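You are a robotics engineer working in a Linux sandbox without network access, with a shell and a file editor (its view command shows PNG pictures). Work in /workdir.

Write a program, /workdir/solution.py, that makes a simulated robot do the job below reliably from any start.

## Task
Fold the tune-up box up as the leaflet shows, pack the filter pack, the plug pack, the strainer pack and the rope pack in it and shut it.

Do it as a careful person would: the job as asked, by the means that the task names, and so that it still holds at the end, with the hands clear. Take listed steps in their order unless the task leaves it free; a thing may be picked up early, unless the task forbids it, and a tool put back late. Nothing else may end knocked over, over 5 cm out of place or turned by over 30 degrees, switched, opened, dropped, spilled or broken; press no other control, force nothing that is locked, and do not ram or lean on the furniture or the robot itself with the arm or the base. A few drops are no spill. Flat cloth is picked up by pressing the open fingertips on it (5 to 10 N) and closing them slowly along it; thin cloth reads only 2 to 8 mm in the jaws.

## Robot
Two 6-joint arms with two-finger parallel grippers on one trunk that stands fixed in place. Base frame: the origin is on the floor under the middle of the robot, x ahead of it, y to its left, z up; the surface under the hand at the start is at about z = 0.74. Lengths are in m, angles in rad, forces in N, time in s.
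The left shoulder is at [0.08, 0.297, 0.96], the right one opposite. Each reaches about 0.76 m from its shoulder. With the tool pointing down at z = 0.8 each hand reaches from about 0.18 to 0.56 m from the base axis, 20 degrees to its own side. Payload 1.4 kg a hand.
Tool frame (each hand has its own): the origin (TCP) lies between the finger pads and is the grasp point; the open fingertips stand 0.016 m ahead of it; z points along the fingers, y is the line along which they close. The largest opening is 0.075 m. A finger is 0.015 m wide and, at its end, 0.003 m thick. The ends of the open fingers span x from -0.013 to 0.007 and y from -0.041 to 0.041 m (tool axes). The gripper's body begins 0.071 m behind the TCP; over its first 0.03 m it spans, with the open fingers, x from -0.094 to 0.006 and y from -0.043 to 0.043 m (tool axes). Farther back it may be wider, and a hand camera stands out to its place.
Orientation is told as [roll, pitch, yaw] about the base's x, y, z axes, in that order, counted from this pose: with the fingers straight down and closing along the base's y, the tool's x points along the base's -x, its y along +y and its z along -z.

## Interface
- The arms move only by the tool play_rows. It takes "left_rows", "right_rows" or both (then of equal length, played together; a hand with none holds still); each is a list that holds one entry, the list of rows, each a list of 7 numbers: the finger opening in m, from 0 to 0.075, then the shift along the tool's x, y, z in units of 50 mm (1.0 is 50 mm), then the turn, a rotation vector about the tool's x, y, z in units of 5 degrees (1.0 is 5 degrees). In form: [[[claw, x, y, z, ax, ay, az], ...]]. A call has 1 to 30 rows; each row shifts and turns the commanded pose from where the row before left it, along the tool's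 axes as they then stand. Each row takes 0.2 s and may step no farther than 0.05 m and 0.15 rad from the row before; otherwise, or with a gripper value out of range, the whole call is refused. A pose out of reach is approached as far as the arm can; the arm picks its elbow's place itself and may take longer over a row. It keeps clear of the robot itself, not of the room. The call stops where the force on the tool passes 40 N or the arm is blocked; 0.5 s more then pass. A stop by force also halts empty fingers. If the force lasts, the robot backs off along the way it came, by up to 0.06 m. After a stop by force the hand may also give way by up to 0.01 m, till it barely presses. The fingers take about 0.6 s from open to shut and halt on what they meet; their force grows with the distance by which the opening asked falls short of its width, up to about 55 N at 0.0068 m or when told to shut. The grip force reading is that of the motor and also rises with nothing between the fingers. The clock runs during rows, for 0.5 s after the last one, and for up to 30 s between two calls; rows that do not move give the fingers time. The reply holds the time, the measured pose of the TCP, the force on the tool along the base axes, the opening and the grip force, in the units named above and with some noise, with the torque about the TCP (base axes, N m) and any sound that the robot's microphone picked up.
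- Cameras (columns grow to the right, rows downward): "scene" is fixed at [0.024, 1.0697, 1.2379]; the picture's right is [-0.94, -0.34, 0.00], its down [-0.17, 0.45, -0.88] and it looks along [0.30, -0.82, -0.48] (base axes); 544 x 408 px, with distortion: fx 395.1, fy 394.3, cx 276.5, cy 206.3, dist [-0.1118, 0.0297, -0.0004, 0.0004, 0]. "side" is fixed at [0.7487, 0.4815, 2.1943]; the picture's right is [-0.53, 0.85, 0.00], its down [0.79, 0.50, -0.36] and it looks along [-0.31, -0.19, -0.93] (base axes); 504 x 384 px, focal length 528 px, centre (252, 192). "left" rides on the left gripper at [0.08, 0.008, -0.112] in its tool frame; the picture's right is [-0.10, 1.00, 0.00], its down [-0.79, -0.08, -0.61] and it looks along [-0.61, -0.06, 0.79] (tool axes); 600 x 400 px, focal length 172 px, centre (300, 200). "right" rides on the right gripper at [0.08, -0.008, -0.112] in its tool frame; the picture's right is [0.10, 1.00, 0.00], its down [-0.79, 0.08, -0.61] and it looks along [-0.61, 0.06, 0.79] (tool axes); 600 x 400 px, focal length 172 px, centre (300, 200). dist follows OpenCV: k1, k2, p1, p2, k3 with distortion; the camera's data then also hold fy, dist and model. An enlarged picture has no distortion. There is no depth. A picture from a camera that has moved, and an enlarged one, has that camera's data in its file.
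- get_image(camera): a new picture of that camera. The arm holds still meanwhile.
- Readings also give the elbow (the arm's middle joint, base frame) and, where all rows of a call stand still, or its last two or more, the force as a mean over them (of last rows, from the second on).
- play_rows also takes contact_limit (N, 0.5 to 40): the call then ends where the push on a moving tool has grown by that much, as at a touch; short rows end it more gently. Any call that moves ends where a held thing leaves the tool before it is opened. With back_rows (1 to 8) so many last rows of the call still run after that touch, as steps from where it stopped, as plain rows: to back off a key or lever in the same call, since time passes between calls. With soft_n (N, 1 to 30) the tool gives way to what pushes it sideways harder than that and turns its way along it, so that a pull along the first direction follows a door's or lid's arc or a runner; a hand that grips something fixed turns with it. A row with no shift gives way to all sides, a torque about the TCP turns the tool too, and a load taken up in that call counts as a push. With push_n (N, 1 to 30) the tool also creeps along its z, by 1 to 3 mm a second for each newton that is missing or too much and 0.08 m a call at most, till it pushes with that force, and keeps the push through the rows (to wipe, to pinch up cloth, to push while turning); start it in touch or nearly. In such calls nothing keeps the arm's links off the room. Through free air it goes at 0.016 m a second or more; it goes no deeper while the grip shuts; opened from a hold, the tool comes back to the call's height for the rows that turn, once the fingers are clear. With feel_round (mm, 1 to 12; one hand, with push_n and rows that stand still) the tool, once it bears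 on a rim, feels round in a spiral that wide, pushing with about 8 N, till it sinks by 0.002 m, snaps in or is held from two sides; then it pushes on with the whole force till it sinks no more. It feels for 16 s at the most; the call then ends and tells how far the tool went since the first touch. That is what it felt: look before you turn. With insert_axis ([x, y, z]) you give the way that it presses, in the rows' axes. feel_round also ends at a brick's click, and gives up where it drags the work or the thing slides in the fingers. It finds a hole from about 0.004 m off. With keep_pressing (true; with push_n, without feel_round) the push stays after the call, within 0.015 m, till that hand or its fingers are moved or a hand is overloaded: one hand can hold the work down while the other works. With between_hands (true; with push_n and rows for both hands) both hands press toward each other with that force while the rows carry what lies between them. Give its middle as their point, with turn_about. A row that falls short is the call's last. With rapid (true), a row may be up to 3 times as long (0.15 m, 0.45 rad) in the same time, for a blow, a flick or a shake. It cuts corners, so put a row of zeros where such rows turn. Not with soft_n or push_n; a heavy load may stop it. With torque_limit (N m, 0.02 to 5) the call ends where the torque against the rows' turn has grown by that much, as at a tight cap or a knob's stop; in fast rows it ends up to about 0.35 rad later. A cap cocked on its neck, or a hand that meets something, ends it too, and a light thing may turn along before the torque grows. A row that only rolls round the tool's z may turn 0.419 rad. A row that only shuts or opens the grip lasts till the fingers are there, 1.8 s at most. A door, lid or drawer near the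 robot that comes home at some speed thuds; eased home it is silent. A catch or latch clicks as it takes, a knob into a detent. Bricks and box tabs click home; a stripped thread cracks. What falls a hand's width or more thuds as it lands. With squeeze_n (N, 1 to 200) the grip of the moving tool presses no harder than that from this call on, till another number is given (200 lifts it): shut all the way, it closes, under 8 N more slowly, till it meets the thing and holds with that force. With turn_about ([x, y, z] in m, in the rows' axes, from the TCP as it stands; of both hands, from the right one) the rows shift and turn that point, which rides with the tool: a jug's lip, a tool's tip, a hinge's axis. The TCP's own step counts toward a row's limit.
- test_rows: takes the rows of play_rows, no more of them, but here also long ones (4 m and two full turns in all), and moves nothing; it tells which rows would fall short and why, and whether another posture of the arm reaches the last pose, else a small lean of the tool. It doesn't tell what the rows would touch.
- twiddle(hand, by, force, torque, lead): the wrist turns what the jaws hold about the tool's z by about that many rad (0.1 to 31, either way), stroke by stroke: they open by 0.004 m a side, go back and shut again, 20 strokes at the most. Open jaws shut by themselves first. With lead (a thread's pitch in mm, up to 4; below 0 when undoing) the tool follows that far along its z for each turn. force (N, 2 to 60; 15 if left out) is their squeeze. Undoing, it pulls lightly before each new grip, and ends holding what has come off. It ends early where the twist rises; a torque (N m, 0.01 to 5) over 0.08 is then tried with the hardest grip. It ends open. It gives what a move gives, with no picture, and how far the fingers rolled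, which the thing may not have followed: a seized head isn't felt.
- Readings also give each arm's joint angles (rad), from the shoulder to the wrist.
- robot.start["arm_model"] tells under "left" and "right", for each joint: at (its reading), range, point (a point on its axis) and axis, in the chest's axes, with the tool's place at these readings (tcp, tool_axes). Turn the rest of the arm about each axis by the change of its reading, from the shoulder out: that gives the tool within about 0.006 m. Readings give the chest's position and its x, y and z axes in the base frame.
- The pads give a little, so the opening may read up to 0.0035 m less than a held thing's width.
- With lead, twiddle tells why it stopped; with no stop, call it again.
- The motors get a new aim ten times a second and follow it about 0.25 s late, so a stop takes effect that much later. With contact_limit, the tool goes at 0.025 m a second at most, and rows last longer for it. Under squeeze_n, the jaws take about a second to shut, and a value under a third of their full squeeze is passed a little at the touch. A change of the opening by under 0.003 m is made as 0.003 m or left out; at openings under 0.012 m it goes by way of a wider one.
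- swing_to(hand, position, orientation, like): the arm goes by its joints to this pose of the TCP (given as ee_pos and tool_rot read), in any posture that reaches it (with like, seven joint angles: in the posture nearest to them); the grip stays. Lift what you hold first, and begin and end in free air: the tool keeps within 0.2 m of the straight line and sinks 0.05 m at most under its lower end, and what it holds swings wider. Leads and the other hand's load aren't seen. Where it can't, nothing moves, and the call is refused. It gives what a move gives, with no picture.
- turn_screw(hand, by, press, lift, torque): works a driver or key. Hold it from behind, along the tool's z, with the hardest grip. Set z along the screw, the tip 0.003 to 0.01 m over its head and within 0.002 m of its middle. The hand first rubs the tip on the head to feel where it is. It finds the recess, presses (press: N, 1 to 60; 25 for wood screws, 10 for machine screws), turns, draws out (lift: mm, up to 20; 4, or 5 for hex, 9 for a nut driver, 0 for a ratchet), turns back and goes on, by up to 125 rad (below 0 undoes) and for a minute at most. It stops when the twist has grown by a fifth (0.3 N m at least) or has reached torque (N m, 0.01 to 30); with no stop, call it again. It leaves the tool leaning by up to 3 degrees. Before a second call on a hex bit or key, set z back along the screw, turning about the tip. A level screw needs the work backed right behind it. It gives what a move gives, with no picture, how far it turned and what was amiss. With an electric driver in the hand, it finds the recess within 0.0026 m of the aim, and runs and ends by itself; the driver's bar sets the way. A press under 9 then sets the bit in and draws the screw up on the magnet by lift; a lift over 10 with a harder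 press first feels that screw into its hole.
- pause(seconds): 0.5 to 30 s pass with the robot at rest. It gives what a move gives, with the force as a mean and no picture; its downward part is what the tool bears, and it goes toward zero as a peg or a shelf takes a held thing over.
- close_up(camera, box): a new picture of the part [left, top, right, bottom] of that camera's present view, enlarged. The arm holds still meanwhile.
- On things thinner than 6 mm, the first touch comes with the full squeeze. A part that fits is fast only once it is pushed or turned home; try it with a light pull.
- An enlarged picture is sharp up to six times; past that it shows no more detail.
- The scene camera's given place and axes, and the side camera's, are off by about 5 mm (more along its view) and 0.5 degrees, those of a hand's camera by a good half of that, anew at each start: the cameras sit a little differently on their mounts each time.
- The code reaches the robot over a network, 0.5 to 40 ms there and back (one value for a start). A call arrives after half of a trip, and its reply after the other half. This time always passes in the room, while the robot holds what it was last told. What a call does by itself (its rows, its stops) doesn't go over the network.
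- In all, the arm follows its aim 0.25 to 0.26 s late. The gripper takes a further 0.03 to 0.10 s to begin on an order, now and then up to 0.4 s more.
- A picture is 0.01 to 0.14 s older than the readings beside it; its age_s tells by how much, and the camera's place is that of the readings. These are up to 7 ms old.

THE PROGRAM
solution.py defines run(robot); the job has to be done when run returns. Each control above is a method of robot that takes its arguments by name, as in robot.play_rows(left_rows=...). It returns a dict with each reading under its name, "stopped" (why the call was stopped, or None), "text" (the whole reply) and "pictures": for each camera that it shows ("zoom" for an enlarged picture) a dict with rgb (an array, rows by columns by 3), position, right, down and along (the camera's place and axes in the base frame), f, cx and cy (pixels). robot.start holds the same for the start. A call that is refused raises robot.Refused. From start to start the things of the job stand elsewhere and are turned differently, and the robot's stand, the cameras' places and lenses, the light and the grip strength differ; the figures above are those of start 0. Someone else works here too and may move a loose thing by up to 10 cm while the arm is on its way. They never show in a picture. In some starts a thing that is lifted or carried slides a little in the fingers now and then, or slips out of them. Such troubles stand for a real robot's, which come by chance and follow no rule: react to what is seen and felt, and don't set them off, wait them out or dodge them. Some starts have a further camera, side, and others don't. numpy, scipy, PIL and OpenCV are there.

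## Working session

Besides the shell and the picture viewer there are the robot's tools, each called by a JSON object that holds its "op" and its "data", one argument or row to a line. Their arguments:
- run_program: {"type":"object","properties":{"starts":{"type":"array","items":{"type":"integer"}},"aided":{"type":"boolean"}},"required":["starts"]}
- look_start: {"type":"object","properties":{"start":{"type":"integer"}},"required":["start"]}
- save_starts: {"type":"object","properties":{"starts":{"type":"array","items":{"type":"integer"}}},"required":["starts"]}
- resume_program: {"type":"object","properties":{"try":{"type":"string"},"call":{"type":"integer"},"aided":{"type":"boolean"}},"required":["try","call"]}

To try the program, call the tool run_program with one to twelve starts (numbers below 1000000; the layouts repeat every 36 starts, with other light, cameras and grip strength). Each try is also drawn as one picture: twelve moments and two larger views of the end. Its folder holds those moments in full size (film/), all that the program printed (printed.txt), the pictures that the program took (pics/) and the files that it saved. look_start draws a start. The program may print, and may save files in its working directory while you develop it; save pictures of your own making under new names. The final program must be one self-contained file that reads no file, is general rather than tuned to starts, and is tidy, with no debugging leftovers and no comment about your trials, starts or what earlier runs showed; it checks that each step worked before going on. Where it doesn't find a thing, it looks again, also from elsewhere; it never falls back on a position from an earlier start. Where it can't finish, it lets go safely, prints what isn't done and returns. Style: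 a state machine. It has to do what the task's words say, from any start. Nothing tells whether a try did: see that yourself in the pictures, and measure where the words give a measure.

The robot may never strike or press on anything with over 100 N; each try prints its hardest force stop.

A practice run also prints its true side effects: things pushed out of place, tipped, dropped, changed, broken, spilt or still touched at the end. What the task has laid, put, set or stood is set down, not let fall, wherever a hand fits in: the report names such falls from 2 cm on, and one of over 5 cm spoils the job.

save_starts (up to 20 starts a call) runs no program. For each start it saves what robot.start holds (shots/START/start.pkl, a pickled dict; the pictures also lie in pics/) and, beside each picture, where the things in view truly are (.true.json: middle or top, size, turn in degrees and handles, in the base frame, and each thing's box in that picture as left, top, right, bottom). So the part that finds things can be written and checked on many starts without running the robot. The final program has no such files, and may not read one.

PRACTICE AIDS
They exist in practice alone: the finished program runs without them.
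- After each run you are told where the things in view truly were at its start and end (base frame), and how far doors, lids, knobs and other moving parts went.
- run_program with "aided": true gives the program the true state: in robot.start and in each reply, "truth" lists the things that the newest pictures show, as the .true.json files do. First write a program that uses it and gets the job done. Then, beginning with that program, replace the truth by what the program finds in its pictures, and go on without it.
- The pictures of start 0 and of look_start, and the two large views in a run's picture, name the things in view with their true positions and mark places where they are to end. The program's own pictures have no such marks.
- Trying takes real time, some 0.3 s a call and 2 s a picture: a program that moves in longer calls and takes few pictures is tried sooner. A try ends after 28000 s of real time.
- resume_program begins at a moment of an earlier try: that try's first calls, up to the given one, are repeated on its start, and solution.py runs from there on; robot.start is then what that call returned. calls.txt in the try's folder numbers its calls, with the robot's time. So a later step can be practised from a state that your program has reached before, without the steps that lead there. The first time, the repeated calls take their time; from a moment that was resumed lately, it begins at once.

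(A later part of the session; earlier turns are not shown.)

```bash
cd /workdir; cat src/e_rig.py src/f_plan.py
```

```text
from d_see import *


# ---------------------------------------------------------------- hands and eyes together

TRUNK = (shift(0, 0, 893), np.array([172.0, 410.0, 50.0]))


def other(hand):
    return HANDS[hand == "left"]


class Rig:
    """Moves the hands in true coordinates and keeps the estimate up to date."""

    def __init__(self, robot):
        self.hands = Hands(robot)
        self.estimate = Estimate()
        self.things = {}
        self.gains = {}

    def where(self, hand):
        return self.estimate.tool(hand, self.hands.pose(hand))

    def aimed(self, hand):
        return self.estimate.tool(hand, self.hands.told[hand])

    def pushing(self, hand, T, force, point):
        """The aim at which the soft joints, held back at a pose, make a point of the tool exert a force."""
        q = posture(hand, self.estimate.reading(hand, T))[0]
        return self.estimate.tool_at(hand, q + joint_give(hand, q, point) @ force)

    def move(self, paths, **options):
        readings = {h: [self.estimate.reading(h, T) for T in path] for h, path in paths.items()}
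        if any(posture(h, T)[1] < 1 for h, path in readings.items() for T in path):
            raise Trouble("a pose is out of the arm's reach")
        stopped = self.hands.move(readings, **options)
        if stopped and "left the tool" not in stopped and "contact_limit" not in options:
            raise Trouble("the arm was stopped: " + stopped)
        return stopped

    def go(self, hand, *poses, grip=None, **options):
        return self.move({hand: poses}, grips=None if grip is None else {hand: grip}, **options)

    def rebase(self, hand):
        """Takes the pose of a free hand as its command, which pushing lets drift."""
        self.hands.told[hand] = self.hands.pose(hand)

    def home_in(self, hand, T, within=1.2, **options):
        """Brings a free hand to a pose, making up for what the soft joints fall short."""
        self.go(hand, T, **{"speed": 80.0, "settle": 1, **options})
        for _ in range(3):
            if np.linalg.norm(apply(self.where(hand), TIP * Z) - apply(T, TIP * Z)) < within:
                break
            self.rebase(hand)
            self.go(hand, T, settle=1)

    def swing(self, hand, T):
        return self.hands.swing(hand, self.estimate.reading(hand, T))

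    def robot_parts(self, without_camera_of=None):
        parts = [apply(TRUNK[0], CORNERS * TRUNK[1]), rod((0, 0, 300), (0, 0, 840), 75)]
        for hand in HANDS:
            T = self.where(hand)
            own = gripper_parts(hand, self.hands.gap(hand))
            parts += [apply(T, p) for p in (own[:-2] if hand == without_camera_of else own)] + arm_parts(hand, T)
        return parts

    def prepare(self, camera, picture):
        view = View(camera, picture)
        if camera in HANDS:
            self.estimate.arm_moved(camera, view.given @ inv(camera_mount(camera)))
        view.pose = self.estimate.camera(view)
        grow = 2 * int(np.clip(view.f[0] / 130, 5, 14)) + 1
        view.robot = cv2.dilate(silhouette(view, self.robot_parts(camera)), np.ones((grow, grow), np.uint8))
        things = silhouette(view, [apply(F, CORNERS * (half + 5)) for F, half in self.things.values()])
        view.hidden = (view.robot | things).astype(np.float32)
        if camera not in self.gains:
            self.gains[camera] = colour_gains(view)
        view.rgb = np.clip(view.rgb * self.gains[camera], 0, 255).astype(np.uint8)
        view.card = card_likeness(view.rgb)
        view.warm = view.rgb[..., 0].astype(np.float32) - view.rgb[..., 2]
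        return view

    def view(self, camera, around=None):
        """A new picture; enlarged to hold the given points, if any."""
        if around is None:
            return self.prepare(camera, self.hands.picture(camera))
        whole = View(camera, self.hands.robot.start["pictures"][camera])
        pose = self.estimate.camera(whole) if camera not in HANDS else self.where(camera) @ camera_mount(camera)
        pixels = whole.project(around, pose)
        low = np.clip(pixels.min(0), 0, np.array(whole.size) - 40)
        high = np.clip(pixels.max(0), low + 39, whole.size)
        return self.prepare(camera, self.hands.picture(camera, [*low, *high]))
from e_rig import *


# ---------------------------------------------------------------- keeping clear

FIXED_BALLS = np.array([(60, 300, 978, 60), (60, -300, 978, 60)] + [(-47, 0, z, 27) for z in range(950, 1400, 40)], float)


def panel_block(name, F):
    outline = PANELS[name][3]
    low, high = outline.min(0), outline.max(0)
    return F @ shift(*(low + high) / 2, CARD / 2), np.array([*(high - low) / 2, CARD / 2])


class Blocks:
    """Named cuboids, each a frame at its middle with half its size."""

    def __init__(self, blocks):
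        self.names = list(blocks)
        self.back = np.array([inv(F) for F, _ in blocks.values()])
        self.half = np.array([half for _, half in blocks.values()])

    def gaps(self, balls):
        """The least distance of each cuboid from the balls."""
        local = balls[:, :3] @ self.back[:, :3, :3].transpose(0, 2, 1) + self.back[:, None, :3, 3]
        out = np.abs(local) - self.half[:, None]
        away = np.linalg.norm(np.maximum(out, 0), axis=2) + np.minimum(out.max(2), 0)
        return (away - balls[:, 3]).min(1)


def ball_gap(a, b):
    return (distance.cdist(a[:, :3], b[:, :3]) - a[:, 3:] - b[:, 3]).min()


def coarse_balls(hand, T, gap):
    return np.vstack([arm_balls(T, posture(hand, T)[2]), finger_balls(T, gap)[::5]])


class Room(Rig):
    """Knows what stands where, and finds ways for the arms."""

    def __init__(self, robot):
        super().__init__(robot)
        self.random = np.random.default_rng(0)

    def blocks(self, angles=None):
        frames = self.estimate.frames(changes=angles)
        return Blocks({**{name: panel_block(name, F) for name, F in frames.items()}, **self.things})

    def joint_room(self, hand, T):
        """How far a true pose is from the arm's limits and from the robot's own body."""
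        _, margin, joints = posture(hand, self.estimate.reading(hand, T))
        balls = arm_balls(T, joints)
        return min(margin, Blocks({"trunk": TRUNK}).gaps(balls)[0], ball_gap(balls, FIXED_BALLS))

    def room(self, hand, T, gap, blocks, touched=()):
        """The least distance from the things in the room; the fingers may touch those named."""
        body, fingers = arm_balls(T, posture(hand, T)[2]), finger_balls(T, gap)
        free = [name not in touched for name in blocks.names]
        gaps = [blocks.gaps(body).min(), blocks.gaps(fingers)[free].min(initial=99.0),
                (body[:, 2] - body[:, 3]).min() - TABLE_Z]
        if "table" not in touched:
            gaps.append((fingers[:, 2] - fingers[:, 3]).min() - TABLE_Z)
        return min(gaps)

    def _way_checker(self, hand, ends, gap, load):
        blocks = self.blocks()
        partner = np.vstack([coarse_balls(other(hand), self.where(other(hand)), self.hands.gap(other(hand))),
                             FIXED_BALLS])
        trunk = Blocks({"trunk": TRUNK})

        def rooms(q):
            T = self.estimate.tool_at(hand, q)
            _, margin, joints = posture(hand, true_pose(hand, q))
            balls = np.vstack([arm_balls(T, joints), finger_balls(T, gap)[::5]])
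            free = self.room(hand, T, gap, blocks)
            if load is not None:
                carried = np.c_[apply(T, load[:, :3]), load[:, 3]]
                free = min(free, blocks.gaps(carried).min(), (carried[:, 2] - carried[:, 3]).min() - TABLE_Z)
                balls = np.vstack([balls, carried])
            return np.array([margin, trunk.gaps(balls)[0], ball_gap(balls, partner), free])

        wanted = np.array([6.0, 10.0, 22.0, 25.0])
        at_ends = [(q, rooms(q) - 0.5) for q in ends]

        def is_free(q):
            needed = np.min([wanted] + [r + 0.8 * max(0.0, np.abs(q - end).max() - 2) for end, r in at_ends], axis=0)
            return bool(np.all(rooms(q) >= needed))
        return is_free

    def _find_way(self, start, goal, is_free):
        """Joint waypoints from two random trees that grow toward each other."""
        def steps(a, b):
            return np.linspace(a, b, 2 + int(np.abs(b - a).max() / 2.5))[1:]

        def is_clear(a, b):
            return all(is_free(q) for q in self.random.permutation(steps(a, b)))

        def grow(tree, target):
            branch = min(tree, key=lambda nodes: np.linalg.norm(nodes[-1] - target))
            reached = list(itertools.takewhile(is_free, steps(branch[-1], target)))
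            if not reached:
                return None
            tree += [branch + [q] for q in reached[::-1][::6]]
            return branch + [reached[-1]]

        if is_clear(start, goal):
            return [start, goal]
        trees = [[start]], [[goal]]
        for i in range(600):
            spread = np.array([25, 25, 25, 25, 25, 40]) * self.random.uniform(0.2, 1.5)
            target = start + self.random.uniform() * (goal - start) + spread * self.random.normal(size=6)
            first = grow(trees[i % 2], np.clip(target, JOINT_LOW, JOINT_HIGH))
            second = first and grow(trees[1 - i % 2], first[-1])
            if second and np.allclose(first[-1], second[-1]):
                way = (first + second[-2::-1])[::1 - 2 * (i % 2)]
                for _ in range(25):
                    a, b = sorted(self.random.integers(len(way) - 1, size=2))
                    p, q = (way[k] + self.random.uniform() * (way[k + 1] - way[k]) for k in (a, b))
                    if a < b and is_clear(p, q):
                        way = way[:a + 1] + [p, q] + way[b + 1:]
                return way
        raise Trouble("no free way for the arm")

    def travel(self, hand, T, grip=None, load=None, speed=200.0):
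        """Goes to a true pose round everything known; a load is given as balls in the tool frame."""
        self.rebase(hand)
        start = posture(hand, self.hands.told[hand])[0]
        goal, margin, _ = posture(hand, self.estimate.reading(hand, T))
        if margin < 1:
            raise Trouble("a pose is out of the arm's reach")
        gap = max(self.hands.gap(hand), grip or 0.0)
        way = self._find_way(start, goal, self._way_checker(hand, (start, goal), gap, load))
        along = np.r_[0, np.cumsum([np.abs(b - a).max() + 1e-6 for a, b in zip(way, way[1:])])]
        marks = np.linspace(0, along[-1], 2 + int(along[-1] / 4.5))[1:]
        joints = np.column_stack([np.interp(marks, along, column) for column in np.transpose(way)])
        stopped = self.hands.go(hand, *[true_pose(hand, q) for q in joints], grip=grip, speed=speed, turn=40, settle=1)
        if stopped:
            raise Trouble("the arm was stopped on its way: " + stopped)
```

```bash
cd /workdir; sed -n 1,300p src/g_fold.py
```

```text
from f_plan import *


# ---------------------------------------------------------------- folding

TIP_POINT = np.array([1.0, 0.0, TIP])
TIP_CORNERS = cuboid((-6, 6), (-3, 3), (0,))
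EVERYTHING = ("table", *PANELS)
FLAT = 6.0
HOVER = 6.0
EAR_PEAK = 148.0
FORK_ANGLE = 85.0
ARMS_APART = 20.0
SIDES = ("near side", "far side")
STATIONS = list(itertools.product(range(320, 521, 20), range(-50, 151, 25), range(-30, 31, 10)))

# The inner fingertip's way round the front crease: its place and its push (inward, upward), the hand's outward
# lean and its opening. The front wall stays short of upright, or it would wedge between the side walls.
FRONT_SWEEP = ((-124, 4, 0, 0, 35, 0), (-107, 3, 2, 0, 35, 0), (-100, 18, 2, 0, 35, 0), (-88, 38, 2, 0, 35, 0),
               (-72, 58, 2, 0, 35, 10), (-42, 79, 2, 0, 35, 30), (-9, 88, 2, -1, 35, 48), (18, 86, 1.5, -2, 35, 52),
               (34, 72, 0.5, -4, 28, 52), (37, 55, -1, -5, 18, 50), (32, 37, -3, -5, 8, 43), (23, 24, -3, -3, 0, 32),
               (12, 18, -2, -1, 0, 19))
PALM_EDGE = np.array([-94.0, 0.0, -71.0])


def leaning(tilt, toward, camera):
    """Tool orientation that leans from the vertical toward one heading, with the camera toward another."""
    return rot(rot(Z, toward) @ Y, tilt) @ aim(-Z, rot(Z, camera) @ X)


def leanings(tilts):
    return [(tilt, leaning(tilt, toward, camera)) for tilt in tilts for camera in range(0, 360, 30)
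            for toward in (range(0, 360, 45) if tilt else (0,))]


def outward_of(crease):
    """The way from a crease to its panel's free edge, in the flat blank."""
    return np.cross(Z, PANELS[crease][2])


def width_of(crease):
    _, point, _, outline = PANELS[crease]
    return 58.3 if crease == "ridge" else ((outline - point[:2]) @ outward_of(crease)[:2]).max()


def spot_on(crease, along, out):
    """A point of the flat blank's underside, so far along a crease and out from it."""
    _, point, axis, _ = PANELS[crease]
    return (point + along * np.abs(axis) + out * outward_of(crease)) * (1, 1, 0)


class Straddle:
    """Open fingers astride a crease: the inner one stands on the flat card, the outer one beyond the free edge."""

    def __init__(self, estimate, hand, crease, along, side, pitch):
        self.estimate, self.hand, self.crease = estimate, hand, crease
        self.along, self.side, self.pitch = along, side, pitch
        self.place()

    def place(self):
        """Lays out the inner fingertip's spot, as far from the crease as the opening allows."""
        parent, _, axis, _ = PANELS[self.crease]
        F = self.estimate.frames()[parent]
        angles = self.estimate.angles()
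        self.angle = angles[self.crease] + angles["inner"] * (self.crease == "ridge")
        self.width = width_of(self.crease)
        spare = 4.5 if self.angle < FLAT else 6.0
        self.inset = min(0.85 * self.width, OPEN - spare - self.width * cosd(0.88 * self.angle))
        self.point = apply(F, spot_on(self.crease, self.along, -self.inset) + CARD * Z)
        self.axis, self.out = F[:3, :3] @ axis, F[:3, :3] @ outward_of(self.crease)
        self.upright = aim(-Z, self.side * self.axis) @ rot(Y, self.pitch)
        self.outer_point = self.point + OPEN * self.out

    def inner_tip(self, gap):
        x = np.interp(self.pitch, (-5, 5), (-5, 7))
        return np.array([x, -np.sign(self.upright[:, 1] @ self.out) * gap / 2, TIP])

    def pose(self, roll, gap=OPEN, height=0.0):
        return tip_pose(rot(self.axis, roll) @ self.upright, self.point + height * Z, self.inner_tip(gap))

    def stand_at(self, T, gap):
        """Takes over the spot where the inner fingertip really stands."""
        self.point = apply(T, self.inner_tip(gap))

    def stuck_gap(self, roll, first_roll=0.0):
        """The opening at a roll, while the free edge keeps the place on the outer pad that it had at first."""
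        across = self.width * sind(self.angle - first_roll) + self.inset * (sind(roll) - sind(first_roll)) - CARD
        return self.inset * cosd(roll) + math.sqrt(max(self.width ** 2 - across ** 2, 0))


class Folder(Room):
    fussiness = 0.0

    # -- choosing postures

    def ease(self, hand, poses, gap, touched, blocks, enough=15.0):
        """How comfortably a hand passes through poses; below zero it can't."""
        least = enough
        for T, around in zip(poses, blocks if isinstance(blocks, list) else itertools.repeat(blocks)):
            if posture(hand, T)[1] < -3:
                return -99.0
            least = min(least, self.joint_room(hand, T) - 5 - self.fussiness, self.room(hand, T, gap, around, touched))
            if least < 0:
                return -99.0
        return least

    def best(self, rated, what):
        score, choice = max(rated, key=lambda option: option[0], default=(-99.0, None))
        self.note(f"#best {what}: {score:.1f}")
        if score < -50:
            raise NoRoom("no room to " + what)
        return choice

    def low_panels(self):
        """The table and the panels that lie on it."""
        return ["table"] + [name for name, slab in zip(PANELS, panel_slabs(self.estimate.frames()))
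                            if slab[:, 2].max() < TABLE_Z + 14]

    def floor_holds(self, hand, spots, blocks):
        """Ways to hold the floor down with closed fingers, each as (ease, cost, pose)."""
        box, low, holds = self.estimate.box(), self.low_panels(), []
        for (cost, spot), (tilt, R) in itertools.product(spots, leanings((0, 15, 28))):
            if R[1, 2] * side_of(hand) < 0.01 and self.inland(apply(box, (*spot, 0))) > 15:
                T = tip_pose(R, apply(box, (*spot, CARD)), TIP_POINT)
                holds.append((self.ease(hand, [T], 0, low, blocks), cost + 0.12 * tilt, T))
        return holds

    def plan_together(self, hand, jobs, holds, what):
        """Picks a hold for the other hand and, for each job, one of its ways (ease, cost, balls, details)."""
        jobs = [[way for way in ways if way[0] >= 0] for ways in jobs]
        rated = []
        for ease, cost, T in sorted((hold for hold in holds if hold[0] >= 0), key=lambda hold: hold[1] - hold[0])[:60]:
            holder = coarse_balls(other(hand), T, 0)
            picks = []
            for ways in jobs:
                rooms = [min(ease, way[0], ball_gap(way[2], holder) - 12) for way in ways]
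                picks.append(max(((room - way[1] if room >= 0 else -99.0, way[3]) for room, way in zip(rooms, ways)),
                                 key=lambda pick: pick[0], default=(-99.0, None)))
            rated.append((min(score for score, _ in picks) - cost, (T, [details for _, details in picks])))
        return self.best(rated, what)

    def way_through(self, hand, poses, gaps, touched, blocks, cost, details):
        ease = self.ease(hand, poses, max(gaps), touched, blocks)
        balls = np.vstack([coarse_balls(hand, T, gap) for T, gap in zip(poses, gaps)]) if ease >= 0 else None
        return ease, cost, balls, details

    # -- holding the blank down

    def press(self, hand, R, point, force, **options):
        """Turns the tool about the point where it touches, and presses down there."""
        T = tip_pose(R, apply(self.where(hand), point), point)
        return self.go(hand, self.pushing(hand, T, -force * Z, point), **{"speed": 60.0, "settle": 1, **options})

    def bear_down(self, hand, T, force, point=TIP_POINT, within=1.5):
        """Sets a point of the fingers down at a pose, feels the touch and presses."""
        self.home_in(hand, shift(0, 0, HOVER) @ T, within=within)
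        free = self.hands.force(hand)[2]
        for depth in (3, 6, 9):
            self.go(hand, shift(0, 0, -depth) @ T, speed=25, settle=1)
            if self.hands.force(hand)[2] > 4.5 + max(free, 0):
                break
        else:
            raise Trouble("the fingers found nothing to press on")
        self.note(f"#touched {depth}", hand)
        self.press(hand, T[:3, :3], point, force + 0.3 * (force - self.hands.force(hand)[2]))
        self.note("#pressed", hand)

    def hold_down(self, hand, T):
        self.bear_down(hand, self.hover_over(hand, T, 60, 0), 17, within=4)
        self.note("#hold", hand)

    def lift_off(self, hand, height=60.0, gap=None):
        """Stops pressing, opens if asked to, and rises from where the hand really is."""
        T = shift(0, 0, 3) @ self.where(hand)
        self.go(hand, T, speed=120, settle=1)
        if gap is not None:
            self.hands.set_grip(hand, gap, squeeze_n=200)
        self.go(hand, shift(0, 0, height) @ T, speed=120)
        self.rebase(hand)

    # -- folding a panel up with one hand

    def plan_straddle(self, crease, hands=HANDS):
        blocks, rated = self.blocks(), []
        middle, span = (237, 25) if "wing" in crease else (0, 20 if crease == "ridge" else 50)
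        for hand, side, pitch, along in itertools.product(hands, (-1, 1), (-20, -10, 0, 10, 20), (-span, 0, span)):
            p = Straddle(self.estimate, hand, crease, middle + along, side, pitch)
            if self.inland(p.point) > 12 and (p.angle >= FLAT or abs(self.inland(p.outer_point)) > 10):
                poses = [p.pose(-3, height=40), p.pose(-3, height=-8), p.pose(43, 62), p.pose(37, 13)]
                detour = apart(self.where(hand), p.pose(0))[1]
                rated.append((self.ease(hand, poses, OPEN, EVERYTHING, blocks, 20) - 0.25 * abs(pitch) - 0.02 * abs(along)
                              - 0.03 * detour, p))
        return self.best(rated, "fold the " + crease)

    def roll_through(self, p, stages, force, grip=None, **options):
        """Takes the hand through (roll, opening) stages while its inner fingertip keeps pressing."""
        p.stand_at(self.where(p.hand), self.hands.gap(p.hand))
        aims = [self.pushing(p.hand, p.pose(roll, gap), -force * Z, p.inner_tip(gap)) for roll, gap in stages]
        self.go(p.hand, *aims, grip=grip or [gap for _, gap in stages], **{"speed": 45.0, "turn": 20.0, **options})
        self.note(f"#roll {stages[-1][0]}", p.hand)

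    def level(self, p):
        """Rolls a hand that stands on its outer fingertip until the inner one bears most of the load."""
        aimed, middle = self.aimed(p.hand), apply(self.where(p.hand), p.inner_tip(0))
        for roll in np.arange(0.4, 6, 0.4):
            if np.dot(self.hands.reply[p.hand + "_wrist_torque"], p.axis) < 0:
                return
            self.go(p.hand, turn_about(middle, p.axis, roll) @ aimed, settle=1)
            self.note(f"#level {roll:.1f} lever {1000 * np.dot(self.hands.reply[p.hand + '_wrist_torque'], p.axis) / self.hands.force(p.hand)[2]:.0f}")

    def prise(self, p):
        """Stands the outer finger on the table, squeezes the edge of a flat panel and rolls it up a little."""
        self.bear_down(p.hand, p.pose(-4), 22, p.inner_tip(-OPEN))
        self.level(p)
        self.go(p.hand, grip=p.width + 4, settle=3, squeeze_n=16)
        self.note("#shut", p.hand)
        if self.hands.gap(p.hand) > p.width + 8:
            self.roll_up(p, ((4, 12), (19, 26), (32, 38))[:2 + (p.crease == "ridge")], 21, 16, 14)

    def lever(self, p):
        """Takes a panel by its edge, which stands clear of the table or juts out over it."""
        roll = 0.0 if p.angle >= FLAT else -9.0
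        self.bear_down(p.hand, p.pose(roll), 18, p.inner_tip(OPEN))
        self.roll_through(p, [(roll, p.stuck_gap(roll, roll))], 18, grip=34, settle=3, squeeze_n=9)
        self.roll_up(p, ((10, 20), (30, 40)), 17, 9, 20, roll)

    def roll_up(self, p, legs, force, squeeze, turn, first_roll=0.0):
        """Rolls a panel up by its edge, which sticks to the outer finger."""
        for rolls in legs:
            stages = [(roll, p.stuck_gap(roll, first_roll) - 1.5) for roll in rolls]
            self.roll_through(p, stages, force, grip=stages[-1][1] - 12, squeeze_n=squeeze, turn=turn)
        self.hands.pause(5)
        self.note("held", p.hand)
        self.roll_through(p, [(legs[-1][-1] - 3, OPEN)], 6, squeeze_n=200, settle=1)
        self.go(p.hand, p.pose(legs[-1][-1] - 8, height=30), speed=100)

    def clamp(self, p, fully):
        """Bends a raised panel over with the outer finger: to a right angle, or as far as it goes."""
        roll = 35.0 if fully else 16.0
        self.bear_down(p.hand, p.pose(0), 16, p.inner_tip(OPEN))
        parallel = p.inset * cosd(roll) + 5
        self.roll_through(p, [(0, 66), (9, 54), (min(roll, 18), 0.5 * (54 + parallel))], 16, squeeze_n=14)
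        if fully:
            self.roll_through(p, [(roll, parallel)], 15)
            self.roll_through(p, [(roll, 13)], 15)
        self.hands.pause(10)
        self.note("held", p.hand)
        self.roll_through(p, [(roll, 48), (12, 68)], 8, squeeze_n=200)

    def bend(self, p):
        """One go at bending a panel farther over."""
        self.park(other(p.hand))
        self.travel(p.hand, p.pose(0, height=65), grip=OPEN)
        self.look(p.hand)
        p.place()
        if p.angle >= 39:
            self.clamp(p, fully=p.crease != "flap")
        elif p.angle >= FLAT or self.inland(p.outer_point) < 0:
            self.lever(p)
        else:
            self.prise(p)
        self.go(p.hand, shift(0, 0, 25) @ self.where(p.hand), p.pose(0, height=70), grip=OPEN, speed=100, settle=1,
                squeeze_n=200)
        self.rebase(p.hand)
        self.disturbed(p.crease)
        self.look(p.hand)

    # -- moving the blank

    def take_wall(self, hand, grasp, gap, squeeze):
        """Grips a wall by its faces, at a pose given relative to the floor."""
        self.travel(hand, self.estimate.frames()["floor"] @ grasp @ shift(0, 0, -45), grip=gap)
        self.look(hand)
        self.home_in(hand, self.estimate.frames()["floor"] @ grasp, within=2)
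        self.hands.set_grip(hand, 0, squeeze_n=squeeze)
        self.note("#gripped", hand)
        if not 1.2 < self.hands.gap(hand) < 14:
            raise Trouble("the fingers missed the wall")

    def fits(self, place):
        """Whether the blank, as it is folded now, could lie at a place."""
        move = place @ inv(self.estimate.box())
        frames = self.estimate.frames()
        edges = apply(move, edge_points(frames))
        middles = [apply(move @ frames[name], point) for name, point in (("back", (0, 110, 0)), (self.estimate.lying_on, (0, 0, 0)))]
        return (min(map(self.inland, middles)) > 75
                and Blocks({"trunk": TRUNK, **self.things}).gaps(np.c_[edges, np.full(len(edges), 8.0)]).min() > 0)

    def plan_drag(self, goal):
        """Picks a hand and its grasp on a raised side wall, relative to the floor."""
        box, floor, angles, rated = self.estimate.box(), self.estimate.frames()["floor"], self.estimate.angles(), []
        if not all(self.fits(blend(box, goal, s)) for s in (1, 0.75, 0.5, 0.3)):
            raise NoRoom("something is in the blank's way")
        blocks, upright = self.blocks(), floor[:3, :3].T @ box[:3, :3]
        walls = [wall for wall in SIDES if angles[wall] > 60]
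        for hand, wall, along, side, pitch in itertools.product(HANDS, walls, (-40, 0, 40), (-1, 1), (-20, 0, 20)):
            point = apply(panel_frames(angles)[wall], spot_on(wall, along, 28) + CARD / 2 * Z)
            grasp = tip_pose(upright @ aim(-Z, side * Y) @ rot(Y, pitch), point, TIP_POINT)
            poses = [floor @ grasp @ shift(0, 0, -45), floor @ grasp]
            ease = min(self.ease(hand, poses, 30, [*SIDES, *self.low_panels()], blocks),
```

```bash
cd /workdir; sed -n 300,600p src/g_fold.py
```

```text
            ease = min(self.ease(hand, poses, 30, [*SIDES, *self.low_panels()], blocks),
                       *(self.joint_room(hand, blend(box, goal, s) @ inv(box) @ floor @ grasp) - 5 for s in (0.5, 1)))
            rated.append((ease - 0.1 * abs(pitch) - 5 * (hand == "right") if ease >= 0 else -99, (hand, grasp)))
        return self.best(rated, "take hold of the blank")

    def drag(self, goal):
        """Takes a raised side wall by its faces and slides the blank to a new place."""
        hand, grasp = self.plan_drag(goal)
        self.park(other(hand))
        self.take_wall(hand, grasp, 36, 25)
        box = self.estimate.box()
        grasp = inv(box) @ self.where(hand)
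        self.go(hand, *[blend(box, goal, s) @ grasp for s in np.linspace(0, 1, 6)[1:]], speed=90, turn=20, settle=2)
        self.note("dragged", hand)
        self.estimate.move_box(self.where(hand) @ inv(grasp))
        self.go(hand, self.where(hand), grip=30, settle=2, squeeze_n=200)
        self.go(hand, self.where(hand) @ shift(0, 0, -60), speed=120, settle=1)
        self.rebase(hand)
        self.disturbed(*SIDES, drift=8)
        self.look(hand)

    def settle(self, plan, liked):
        """Returns a plan for a step. If there is none here, the blank is first moved to a place that has one,
        as near as may be to one of the liked places (x, y, yaw)."""
        try:
            return plan()
        except NoRoom:
            here = self.estimate.box()
        places = sorted(STATIONS, key=lambda place: min(np.linalg.norm(np.subtract(place, p) / (20, 45, 10)) for p in liked))
        places = (place for place in (planar(*p, TABLE_Z) for p in places) if self.fits(place))
        for place in itertools.islice(places, 24):
            try:
                self.plan_drag(place)
                self.estimate.move_box(place)
                self.fussiness = 2.0
                plan()
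            except NoRoom:
                continue
            finally:
                self.estimate.move_box(here)
                self.fussiness = 0.0
            self.drag(place)
            return plan()
        raise NoRoom("there is no place on the table for this step")

    def stroke(self, hand, T, way, force):
        """Sets the closed fingertips down at a pose and draws them along, pressing lightly."""
        self.home_in(hand, shift(0, 0, HOVER) @ T, within=2)
        aims = [self.pushing(hand, shift(s * way) @ T, -force * Z, TIP_POINT) for s in np.linspace(0, 1, 5)]
        self.go(hand, aims[0], speed=25, settle=1)
        self.note("pressed", hand)
        self.go(hand, *aims[1:], speed=50, settle=1)
        self.note("pulled", hand)
        self.lift_off(hand)

    def pull_in(self):
        """Stands the fingertips on the table behind the flat blank and draws it nearer by its edge."""
        box, blocks, rated = self.estimate.box(), self.blocks(), []
        length = min(max(box[0, 3] - 425, 40), self.inland(box[:3, 3]) - 125)
        way, spot = -(length + 12) * box[:3, 0], np.array([166.0, 70.0, 0.0])
        if length < 15 or not self.fits(shift(way) @ box):
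            raise NoRoom("no room to draw the blank nearer")
        inward = heading(arm_base("left") - apply(box, spot))
        for tilt, camera in itertools.product(range(0, 61, 6), (0, -25, 25)):
            T = tip_pose(leaning(tilt, inward, inward + camera), apply(box, spot), (7, 0, TIP))
            poses = [shift(0, 0, 50) @ T, T, shift(way) @ T]
            rated.append((self.ease("left", poses, 0, EVERYTHING, blocks, 6) - 0.1 * tilt - 0.02 * abs(camera), inv(box) @ T))
        T = self.best(rated, "reach behind the blank")
        self.park("right")
        self.travel("left", shift(0, 0, 50) @ box @ T, grip=0)
        self.look("left")
        self.stroke("left", self.estimate.box() @ T, way, 5)
        self.estimate.move_box(shift(way * length / (length + 12)) @ self.estimate.box())
        self.disturbed(drift=15)
        self.look("left")

    # -- turning the ears in

    def touching(self, R, angles, panel, spot):
        """The pose in which the closed fingers touch a panel's outer face at a spot, or else its free edge."""
        F = self.estimate.frames(changes=angles)[panel]
        normal = -F[:3, 2]
        T = tip_pose(R, apply(F, spot) - normal * (TIP_CORNERS @ R.T @ normal).min(), TIP_POINT)
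        away = normal if normal[2] > 0.5 else unit(normal * (1, 1, 0))
        slab = Blocks({panel: panel_block(panel, F)})
        balls = finger_balls(T, 0)
        step = 0.0
        while (depth := -slab.gaps(balls + np.r_[step * away, 0])[0]) > 0.5:
            step += depth
        return shift(step * away) @ T

    def ear_pose(self, ear, R, angle):
        side = PANELS[ear][0]
        spot = spot_on(ear, np.sign(PANELS[side][1][0]) * 120, 45)
        return self.touching(R, {ear: angle, side: FORK_ANGLE}, ear, spot)

    def fork_poses(self, side, end):
        """Poses in which the fingers stand on the floor at one end of a side wall, with the wall between them."""
        _, point, axis, _ = PANELS[side]
        for along, camera, pitch in itertools.product((36, 48, 60), (-1, 1), (-32, -22, -12, 0, 12, 22, 32)):
            R = rot(axis, FORK_ANGLE - 90) @ aim(-Z, camera * Y) @ rot(Y, pitch)
            tip = (np.interp(pitch, (-5, 5), (-5, 7)), 0, TIP)
            yield 0.1 * abs(pitch), self.estimate.box() @ tip_pose(R, (point[0], end * along, CARD), tip)

    def ear_ways(self, hand, ear):
        """Tool orientations to push an ear with."""
        side, angles, ways = PANELS[ear][0], (-20, 0, 35, 70, 110, EAR_PEAK), []
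        blocks = [self.blocks({ear: max(a, 0), side: FORK_ANGLE}) for a in angles]
        touched = [ear, *self.low_panels()]
        for tilt, R in leanings((0, 14, 26)):
            if posture(hand, self.ear_pose(ear, R, 90))[1] > 5:
                poses = [self.ear_pose(ear, R, a) for a in angles]
                ways.append(self.way_through(hand, poses, [0] * len(poses), touched, blocks, 0.1 * tilt, R))
        return ways

    def hover_over(self, hand, T, height, grip):
        """Goes above a pose on the box and looks; returns the pose, corrected by what was seen."""
        on_box = inv(self.estimate.box()) @ T
        self.travel(hand, shift(0, 0, height) @ T, grip=grip)
        self.look(hand)
        return self.estimate.box() @ on_box

    def fork(self, hand, T):
        """Keeps a side wall upright between the fingers and presses the blank down."""
        T = self.hover_over(hand, T, 72, 36)
        self.go(hand, shift(0, 0, 20) @ T, shift(0, 0, HOVER) @ T, grip=[36, 24], speed=70)
        self.hands.set_grip(hand, 5)
        self.bear_down(hand, T, 17, within=4)
        self.note("#fork", hand)

    def push_ear(self, hand, ear, R):
        self.hover_over(hand, self.ear_pose(ear, R, self.estimate.angles()[ear] - 22), 50, 0)
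        poses = [self.ear_pose(ear, R, a) for a in np.linspace(self.estimate.angles()[ear] - 22, EAR_PEAK, 9)]
        self.go(hand, *poses, speed=70, settle=1)
        self.note("peak", hand)
        self.hands.pause(8)
        back = [self.ear_pose(ear, R, a) for a in np.linspace(EAR_PEAK, 60, 4)[1:]]
        self.go(hand, *back, shift(0, 0, 50) @ back[-1], speed=100)

    def plan_back_ear(self, ear):
        side, touched = PANELS[ear][0], [PANELS[ear][0], *self.low_panels()]
        blocks = self.blocks({ear: EAR_PEAK, side: FORK_ANGLE})
        holds = [(self.ease("right", [T, shift(0, 0, 50) @ T], 30, touched, blocks), cost, T)
                 for cost, T in self.fork_poses(side, -1) if self.inland(apply(T, TIP_POINT)) > 4]
        ways = self.ear_ways("left", ear) if any(hold[0] >= 0 for hold in holds) else []
        return self.plan_together("left", [ways], holds, "turn the " + ear + " in")

    def turn_back_ear(self, ear, hold, turns):
        """The right hand keeps the side wall from tipping in, which would jam the ear on the card below."""
        self.park("left")
        self.fork("right", hold)
        self.push_ear("left", ear, turns[0])
        self.lift_off("right", 70, gap=30)
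        self.disturbed(ear, PANELS[ear][0])
        self.look("left")

    def plan_front_ear(self, ear):
        spots = [(0.04 * abs(u) + 0.04 * (60 - v), (u, v)) for u in (-35, 0, 35) for v in (20, 50)]
        ways = self.ear_ways("right", ear)
        holds = self.floor_holds("left", spots, self.blocks({ear: 140})) if any(way[0] >= 0 for way in ways) else []
        return self.plan_together("right", [ways], holds, "turn the " + ear + " in")

    def turn_front_ear(self, ear, hold, turns):
        """The back ears now prop the side walls, so the left hand only holds the floor."""
        self.park("right")
        self.hold_down("left", hold)
        self.push_ear("right", ear, turns[0])
        self.lift_off("left", 70)
        self.disturbed(ear, PANELS[ear][0])
        self.look("right")

    def park(self, hand):
        """Takes a hand to its own side, out of the other one's way."""
        T = frame(TOOL_DOWN, (250, 390 * side_of(hand), 930))
        if apart(self.where(hand), T)[0] > 40:
            self.travel(hand, T)

    # -- rolling the front wall over

    def front_path(self):
        """Stages (pose, opening, push) in which the inner fingertip raises the front wall and wraps the inner wall
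        round the ears, while the outer finger comes to back the front wall."""
        box = self.estimate.box()
        return [(box @ tip_pose(rot(X, lean) @ aim(-Z, -X), (-40, w - 86.6, z), (1, gap / 2, TIP)), gap, box[:3, 1:3] @ push)
                for w, z, *push, lean, gap in FRONT_SWEEP]

    def palm_on_ridge(self):
        """The pose in which the fingers enclose the front wall and the palm's edge rests on it."""
        return self.estimate.box() @ tip_pose(rot(Y, 24) @ aim(-Z, -X), (68, -83.3, 57), PALM_EDGE)

    def plan_front(self):
        touched = ["front", "ridge", "inner", "near front ear", "far front ear", *self.low_panels()]
        blocks = self.blocks({"front": 90, "ridge": 90, "inner": 90})
        poses, gaps, _ = zip(*self.front_path())
        ease, cost, balls, _ = self.way_through("right", poses, gaps, touched, blocks, 0.0, None)
        if ease >= 0:
            ease = min(ease, self.joint_room("right", shift(0, 10, -10) @ self.palm_on_ridge()) - 16 - self.fussiness)
            balls = np.vstack([balls, coarse_balls("right", self.palm_on_ridge(), 13)]) + (0, 0, 0, 10)
        spots = [(0.1 * abs(u + 35), (u, v)) for u in (-35, -10) for v in (35, 55)]
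        return self.plan_together("right", [[(ease, cost, balls, None)]], self.floor_holds("left", spots, blocks),
                                  "roll the front wall over")[0]

    def sweep(self, T, gap, push):
        self.go("right", self.pushing("right", T, push, (1, gap / 2, TIP)), grip=gap, settle=1, speed=50, turn=20, squeeze_n=20)

    def clicked(self):
        return "click" in self.hands.reply.get("heard", "")

    def lock_front(self):
        """Presses the ridge down with the palm and works the inner wall to and fro until its tabs click in."""
        hand = "right"
        self.hands.set_grip(hand, 0, squeeze_n=25)
        self.note("shut", hand)
        self.hands.set_grip(hand, 13, squeeze_n=200)
        T, inward = self.palm_on_ridge(), self.estimate.box()[:3, 1]
        T = shift(inward * ((apply(self.where(hand), TIP_POINT) - apply(T, TIP_POINT)) @ inward)) @ T
        self.go(hand, shift(0, 0, 8) @ T, speed=40, turn=15, settle=1)
        for depth in (0, 4, 8, 12):
            self.go(hand, shift(0, 0, -depth) @ T, speed=25, settle=1)
            self.note(f"down {depth}", hand)
            if self.clicked() or self.hands.force(hand)[2] > 14:
                break
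        for force in (22, 26, 28, 30, 30, 32):
            for act in (lambda: self.press(hand, T[:3, :3], PALM_EDGE, force),
                        lambda: self.hands.set_grip(hand, 0, squeeze_n=30),
                        lambda: self.hands.set_grip(hand, 13, squeeze_n=200)):
                if self.clicked():
                    return True
                act()
                self.note("work", hand)
        return self.clicked()

    def roll_front(self, hold):
        self.park("right")
        self.hold_down("left", hold)
        self.travel("right", shift(0, 0, 50) @ self.front_path()[0][0], grip=0)
        self.look("right")
        path = self.front_path()
        self.home_in("right", path[0][0], within=2)
        for stage in path[1:]:
            self.sweep(*stage)
        locked = self.lock_front()
        self.leave_front(locked)

    def leave_front(self, locked):
        self.go("right", shift(0, 0, 10) @ self.where("right"), grip=16, speed=60, squeeze_n=200)
        self.go("right", shift(0, 0, 10) @ self.front_path()[-1][0], speed=60, turn=20)
        self.lift_off("right", 60, gap=30 if locked else 16)
        self.lift_off("left", 70)
        self.disturbed("front", "ridge", "inner")
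        self.look("left")

    # -- folding the back wall up, with the lid on the table

    def plan_rock(self, *plans):
        """Picks a grasp on a side wall and the first of the lists of tilts that the arm can follow."""
        rated, self.estimate.lying_on = [], "back"
        for rank, plan in enumerate(plans):
            tilts = (self.estimate.angles()["back"], *plan)
            floors = [self.estimate.frames(changes={"back": tilt})["floor"] for tilt in tilts]
            blocks = [self.blocks({"back": tilt}) for tilt in (tilts[0], *tilts, tilts[-1])]
            for u, v, z, side, pitch in itertools.product((-96.5, 96.5), (-25, 0, 25), (27, 35), (-1, 1), range(0, 41, 4)):
                grasp = tip_pose(aim(-Z, side * Y) @ rot(Y, side * pitch), (u, v, z), TIP_POINT)
                poses = [F @ grasp for F in floors]
                poses = [poses[0] @ shift(0, 0, -45), *poses, poses[-1] @ shift(0, 0, -45)]
                rated.append((self.ease("left", poses, 20, SIDES, blocks, 8) - 0.2 * z - 8 * rank, (grasp, plan)))
        return self.best(rated, "tip the tray")

    def rock(self, grasp, tilts):
        """Takes the tray by a side wall and tips it about the back crease."""
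        hand = "left"
        self.park(other(hand))
        self.take_wall(hand, grasp, 30, 45)
        grasp = inv(self.estimate.frames()["floor"]) @ self.where(hand)
        pivot = apply(inv(grasp), PANELS["back"][1])
        for a, b in zip((self.estimate.angles()["back"], *tilts), tilts):
            floors = [self.estimate.frames(changes={"back": t})["floor"] for t in np.linspace(a, b, 2 + int(abs(b - a) / 6))]
            self.go(hand, *[self.pushing(hand, F @ grasp, -2 * Z, pivot) for F in floors], speed=60, turn=18, settle=2)
            self.note(f"tilt {b}", hand)
            if b > a:
                self.hands.pause(10)
        self.go(hand, self.where(hand), grip=30, settle=2, squeeze_n=200)
        self.note("opened", hand)
        self.go(hand, self.where(hand) @ shift(0, 0, -45), speed=100)
        self.rebase(hand)
        if tilts[-1] <= 0:
            self.estimate.lying_on = "floor"
        self.disturbed("back", drift=8)
        self.look(hand)
```

```bash
cd /workdir; cat src/h_shut.py src/i_pack.py
```

```text
from g_fold import *


# ---------------------------------------------------------------- shutting the lid

RIDGE_TOP = (-82.5, 56.0)
LID_HALF_SHUT = 50.0
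LID_TAKEN = 62.0
TUCK = ((63, 85), (64, 102), (66, 113), (72, 113), (77, 110))       # lid and flap while the flap goes in
FRONT_WALL = ["front", "ridge", "inner", "near front ear", "far front ear"]


class Closer(Folder):
    def lid_pose(self, way, lid, back=90.0):
        """Closed fingers on the lid: the farther it is shut, the nearer to its hinge."""
        R, u = way
        spot = spot_on("lid", u, np.interp(lid, (15, LID_HALF_SHUT), (135, 45)))
        return self.touching(R, {"back": back, "lid": lid}, "lid", spot)

    def back_pose(self, way, back=90.0):
        R, u = way
        return self.touching(R, {"back": back}, "back", spot_on("back", u, 36))

    def corner_pose(self, way, lid, flap):
        """The pose and opening with one fingertip on the lid and the other on its flap."""
        side, pitch = way
        frames = self.estimate.frames(changes={"back": 90, "lid": lid, "flap": flap})
        tips = [apply(frames[panel], spot_on("flap", 0, out)) for panel, out in (("lid", -24), ("flap", 28))]
        along = frames["floor"][:3, 0]
        R = aim(np.cross(tips[0] - tips[1], along), side * along) @ rot(Y, pitch)
        return tip_pose(R, np.mean(tips, 0), TIP_POINT), np.linalg.norm(tips[0] - tips[1])

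    def ridge_pose(self, way):
        R = self.corner_pose(way, 90, 50)[0][:3, :3]
        return tip_pose(R, apply(self.estimate.box(), (0, *RIDGE_TOP)), TIP_POINT)

    def plan_shutting(self):
        """How the left hand pushes lid and back wall, and how the right one holds the front wall and the flap."""
        angles, yaw = self.estimate.angles(), heading(self.estimate.box()[:, 0])
        stages = [(angles["lid"], angles["back"]), (angles["lid"], 90), (30, 90), (LID_HALF_SHUT, 90)]
        blocks = [self.blocks({"lid": lid, "back": back}) for lid, back in stages]
        pushes, tucks = [], []
        for u, tilt, aside, camera in itertools.product((-30, 0), (30, 40), (-30, 0, 30), range(0, 360, 30)):
            way = leaning(tilt, yaw + 90 + aside, camera), u
            if posture("left", self.back_pose(way))[1] > 5:
                poses = [self.lid_pose(way, *stage) for stage in stages] + [self.back_pose(way)]
                ease = self.ease("left", poses, 0, ["back", "lid", "flap"], blocks + blocks[-1:])
                pushes.append((ease, 0.05 * abs(u) + 0.03 * abs(aside), coarse_balls("left", poses[-2], 0), way))
        stages = ((LID_TAKEN, 55), TUCK[2], TUCK[-1], (91, -15))
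        blocks = [self.blocks({"back": 90, "lid": lid, "flap": max(flap, 90 * (lid > 90))}) for lid, flap in stages]
        for way in itertools.product((-1, 1), (-20, -10, 0, 10, 20)):
            poses = [self.corner_pose(way, *stage)[0] for stage in stages] + [self.ridge_pose(way)]
            ease = self.ease("right", poses, 40, ["flap", "lid", *FRONT_WALL], blocks + blocks[-1:])
            tucks.append((ease, 0.15 * abs(way[1]), coarse_balls("right", poses[0], 55), way))
        rooms = [(min(a[0], b[0], ball_gap(a[2], b[2]) - ARMS_APART), a, b) for a in pushes for b in tucks]
        return self.best([(room - a[1] - b[1], (a[3], b[3])) for room, a, b in rooms if room >= 0], "shut the lid")

    def lower_lid(self, push, tuck):
        """The right hand holds the front wall while the left one raises the back wall and brings the wings in."""
        self.park("left")
        self.travel("right", shift(0, 0, 35) @ self.ridge_pose(tuck), grip=0)
        self.look("right")
        self.bear_down("right", self.ridge_pose(tuck), 10)
        self.note("holding", "right")
        angles = self.estimate.angles()
        self.travel("left", self.lid_pose(push, angles["lid"], angles["back"] - 9) @ shift(0, 0, -30), grip=0)
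        self.look("left")
        angles = self.estimate.angles()
        first = min(angles["lid"], LID_HALF_SHUT)
        self.go("left", *[self.lid_pose(push, angles["lid"], back) for back in np.linspace(angles["back"] - 9, 90, 7)],
                *[self.lid_pose(push, lid) for lid in np.linspace(first, LID_HALF_SHUT, 8)], speed=70, settle=1)
        self.L("swept", "left")
        self.assume({"back": 90, "lid": LID_HALF_SHUT})

    def take_corner(self, push, tuck):
        """The right hand takes the lid over at its flap, and the left one moves behind the back wall."""
        T, gap = self.corner_pose(tuck, LID_TAKEN, np.clip(self.estimate.angles()["flap"] - 10, 50, 80))
        corners = [apply(self.estimate.frames(changes={"back": 90, "lid": lid})["lid"], PANELS["flap"][1])
                   for lid in np.linspace(LID_HALF_SHUT - 14, LID_TAKEN, 5)]
        arc = [shift(corner - corners[-1]) @ T for corner in corners]
        aside = shift(-60 * self.estimate.box()[:3, 1])
        self.go("right", shift(0, 0, 12) @ self.where("right"), aside @ shift(0, 0, 20) @ self.ridge_pose(tuck),
                shift(0, 0, 100) @ aside @ self.ridge_pose(tuck), shift(0, 0, 15) @ arc[0], grip=[0, 0, gap, gap], speed=90, squeeze_n=200)
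        self.rebase("right")
        self.go("right", *arc, speed=50, settle=1)
        self.L("taken", "left", "right")
        away = shift(0, 0, -22)
        self.go("left", self.where("left") @ away, self.back_pose(push, 70) @ away @ away, self.back_pose(push, 70),
                self.back_pose(push), speed=60, settle=1)
        self.L("backed", "left", "right")

    def tuck_flap(self, push, tuck):
        """Both hands make up for what the soft joints give way to the flap's spring."""
        extra = {hand: np.zeros(3) for hand in HANDS}
        for lid, flap in TUCK:
            T, gap = self.corner_pose(tuck, lid, flap)
            goals = {"left": self.back_pose(push), "right": T}
            for _ in range(3):
                self.move({h: [shift(extra[h]) @ goals[h]] for h in HANDS}, grips={"right": gap}, speed=30, turn=20, settle=1)
                short = {h: apply(goals[h], TIP_POINT) - apply(self.where(h), TIP_POINT) for h in HANDS}
                self.L(f"tuck {lid} {flap} x={extra['left'][1]:.0f},{extra['right'][1]:.0f},{extra['right'][2]:.0f}", "left", "right")
                if max(map(np.linalg.norm, short.values())) < 2.0:
                    break
                extra = {h: np.clip(extra[h] + 0.9 * short[h], -20, 20) for h in HANDS}

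    def press_home(self, push, tuck):
        for lid, flap in ((78, 70), (80, 25), (86, 0), (91, -15)):
            T, gap = self.corner_pose(tuck, lid, flap)
            self.move({"left": [self.back_pose(push)], "right": [T]}, grips={"right": gap}, speed=30, turn=20, settle=1)
            self.L(f"press {lid}", "left", "right")
        self.hands.pause(5)
        self.L("home", "right")
        self.lift_off("right")
        self.L("right off", "right")
        self.go("left", self.back_pose(push, 70), self.back_pose(push, 70) @ shift(0, 0, -60), speed=80)
        self.L("off", "left")
        self.park("right")
        self.park("left")
        self.hands.pause(20)
        self.shot("end", centre=(0, -40, 60), r=130)
        self.note(fmt_all(self))

    def shut(self):
        ways = self.plan_shutting()
        self.lower_lid(*ways)
        self.take_corner(*ways)
        self.tuck_flap(*ways)
        self.press_home(*ways)
def fmt_all(R): return str({k:R.ang[k] for k in ('back','lid','flap','near wing','far wing') if k in R.ang})
from h_shut import *


# ---------------------------------------------------------------- packing

PACK_SIZES = {"rope": (66, 50, 24), "plug": (88, 25, 25), "filter": (100, 52, 26), "strainer": (70, 30, 28)}
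SEATS = {"rope": (40, 36, 0), "strainer": (-40, 47, 0), "filter": (25, -34, 0), "plug": (-57, -22, 90)}
PACK_SQUEEZE = 12.0
CARRY_HEIGHT = 68.0


def half_size(name):
    return np.array(PACK_SIZES[name]) / 2


def pack_balls(name):
    """Balls that fill a pack, in its own frame."""
    half = half_size(name)
    radius = half.min()
    along, across = (np.linspace(radius - h, h - radius, math.ceil(h / radius)) for h in half[:2])
    return np.array([(a, b, 0, radius + 1) for a in along for b in across])


class Packer(Closer):
    def put(self, name, pose):
        self.things[name] = (pose, half_size(name))

    def seats(self, name):
        u, v, yaw = SEATS[name]
        return [self.estimate.box() @ planar(u, v, yaw + turn, CARD + half_size(name)[2]) for turn in (0, 180)]

    def plan_carry(self, name, goals, hands):
        """Picks a hand, a grasp (the tool in the pack's frame), an opening and one of the goals."""
        pose, half = self.things[name]
        blocks, rated = self.blocks(), []
        for hand, side, pitch in itertools.product(hands, (-1, 1), range(-48, 37, 12)):
            grasp = tip_pose(aim(-Z, side * X) @ rot(Y, pitch), (0, 0, 17 - half[2]), (-3, 0, 6))
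            poses = [pose @ grasp, shift(0, 0, CARRY_HEIGHT) @ pose @ grasp]
            gap = min(OPEN, 2 * half[1] + 26)
            ease = self.ease(hand, poses, gap, [name], blocks, 4)
            for goal in goals if ease >= 0 else ():
                there = [goal @ grasp, shift(0, 0, CARRY_HEIGHT) @ goal @ grasp]
                room = self.ease(hand, there, 2 * half[1] + 6, [name, "table", "floor"], blocks, 8)
                rated.append((ease + room - 0.05 * abs(pitch), (hand, grasp, gap, goal)))
        return self.best(rated, f"carry the {name} pack")

    def pick(self, hand, name, grasp, gap):
        self.travel(hand, shift(0, 0, 55) @ self.things[name][0] @ grasp, grip=gap)
        self.see_pack(hand, name)
        T = self.things[name][0] @ grasp
        self.home_in(hand, shift(0, 0, 32) @ T, within=2)
        if self.go(hand, T, settle=1, contact_limit=15):
            raise Trouble(f"the fingers met something beside the {name} pack")
        self.hands.set_grip(hand, 0, squeeze_n=PACK_SQUEEZE)
        self.note("took " + name, hand)
        if abs(self.hands.gap(hand) - PACK_SIZES[name][1]) > 6:
            raise Trouble(f"the fingers missed the {name} pack")
        return inv(self.things.pop(name)[0]) @ self.where(hand)

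    def carry(self, name, goals, hands=("right",)):
        hand, grasp, gap, goal = self.plan_carry(name, goals, hands)
        self.park(other(hand))
        box = self.estimate.box()
        grasp = self.pick(hand, name, grasp, gap)
        self.go(hand, shift(0, 0, CARRY_HEIGHT) @ self.where(hand), speed=100)
        load = pack_balls(name)
        load[:, :3] = apply(inv(grasp), load[:, :3])
        self.travel(hand, shift(0, 0, CARRY_HEIGHT) @ goal @ grasp, load=load, speed=120)
        self.look(hand)
        grasp = self.see_held(hand, name, grasp)
        goal = self.estimate.box() @ inv(box) @ goal
        self.home_in(hand, shift(0, 0, 58) @ goal @ grasp, within=2)
        self.home_in(hand, shift(0, 0, 32) @ goal @ grasp, within=1.5)
        self.note("over", hand)
        self.go(hand, shift(0, 0, -2) @ goal @ grasp, settle=1, contact_limit=12)
        self.note("down", hand)
        self.go(hand, grip=PACK_SIZES[name][1] + 7, settle=1, squeeze_n=200)
        self.put(name, goal)
        self.go(hand, shift(0, 0, 70) @ self.where(hand), speed=80)
        self.note("left", hand)

    def is_free(self, name, pose, margin):
        """Whether a pack could lie there, on the table and clear of everything else."""
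        balls = pack_balls(name)
        balls[:, :3] = apply(pose, balls[:, :3])
        blocks = self.blocks()
        return min(map(self.inland, balls)) > 30 and all(gap > margin for n, gap in zip(blocks.names, blocks.gaps(balls)) if n != name)

    def parking_places(self, name):
        places = [planar(x, y, yaw, TABLE_Z + half_size(name)[2]) for y in range(-440, -270, 40) for x in range(280, 530, 40)
                  for yaw in (0, 180)]
        return [pose for pose in places if self.is_free(name, pose, 35)]

    def fetch(self, name):
        """Presses the closed fingertips on a pack that is too far off to be gripped, and slides it nearer."""
        pose, half = self.things[name]
        top, blocks, rated = apply(pose, half * Z), self.blocks(), []
        for hand in HANDS:
            outward = heading(top - arm_base(hand))
            pulls = [(length * (rot(Z, outward + aside) @ -X), length * cosd(aside)) for aside in range(-60, 61, 20) for length in (70, 110, 150)]
            pulls = [(pull, gain) for pull, gain in pulls if all(self.is_free(name, shift(s * pull) @ pose, 5 + 20 * s) for s in (0.25, 0.5, 0.75, 1))]
            for tilt, camera in itertools.product((30, 40, 50, 58, 65), (-100, -75, -50, 0, 50, 75, 100)):
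                T = tip_pose(leaning(tilt, outward + 180, outward + 180 + camera), top, TIP_POINT)
                ease = self.ease(hand, [T, shift(0, 0, 40) @ T], 0, [name], blocks, 12)
                rated += [(min(ease, self.ease(hand, [shift(s * pull) @ T for s in (0.5, 1)], 0, [name], blocks)) + 0.1 * gain
                           - 0.1 * tilt - 15 * (hand == "left"), (hand, T, pull)) for pull, gain in pulls if ease >= 0]
        hand, T, pull = self.best(rated, f"reach the {name} pack")
        self.park(other(hand))
        self.travel(hand, shift(0, 0, 40) @ T, grip=0)
        self.see_pack(hand, name)
        T = shift(self.things[name][0][:3, 3] - pose[:3, 3]) @ T
        self.stroke(hand, T, pull, 6)
        self.put(name, shift(pull) @ self.things[name][0])
```

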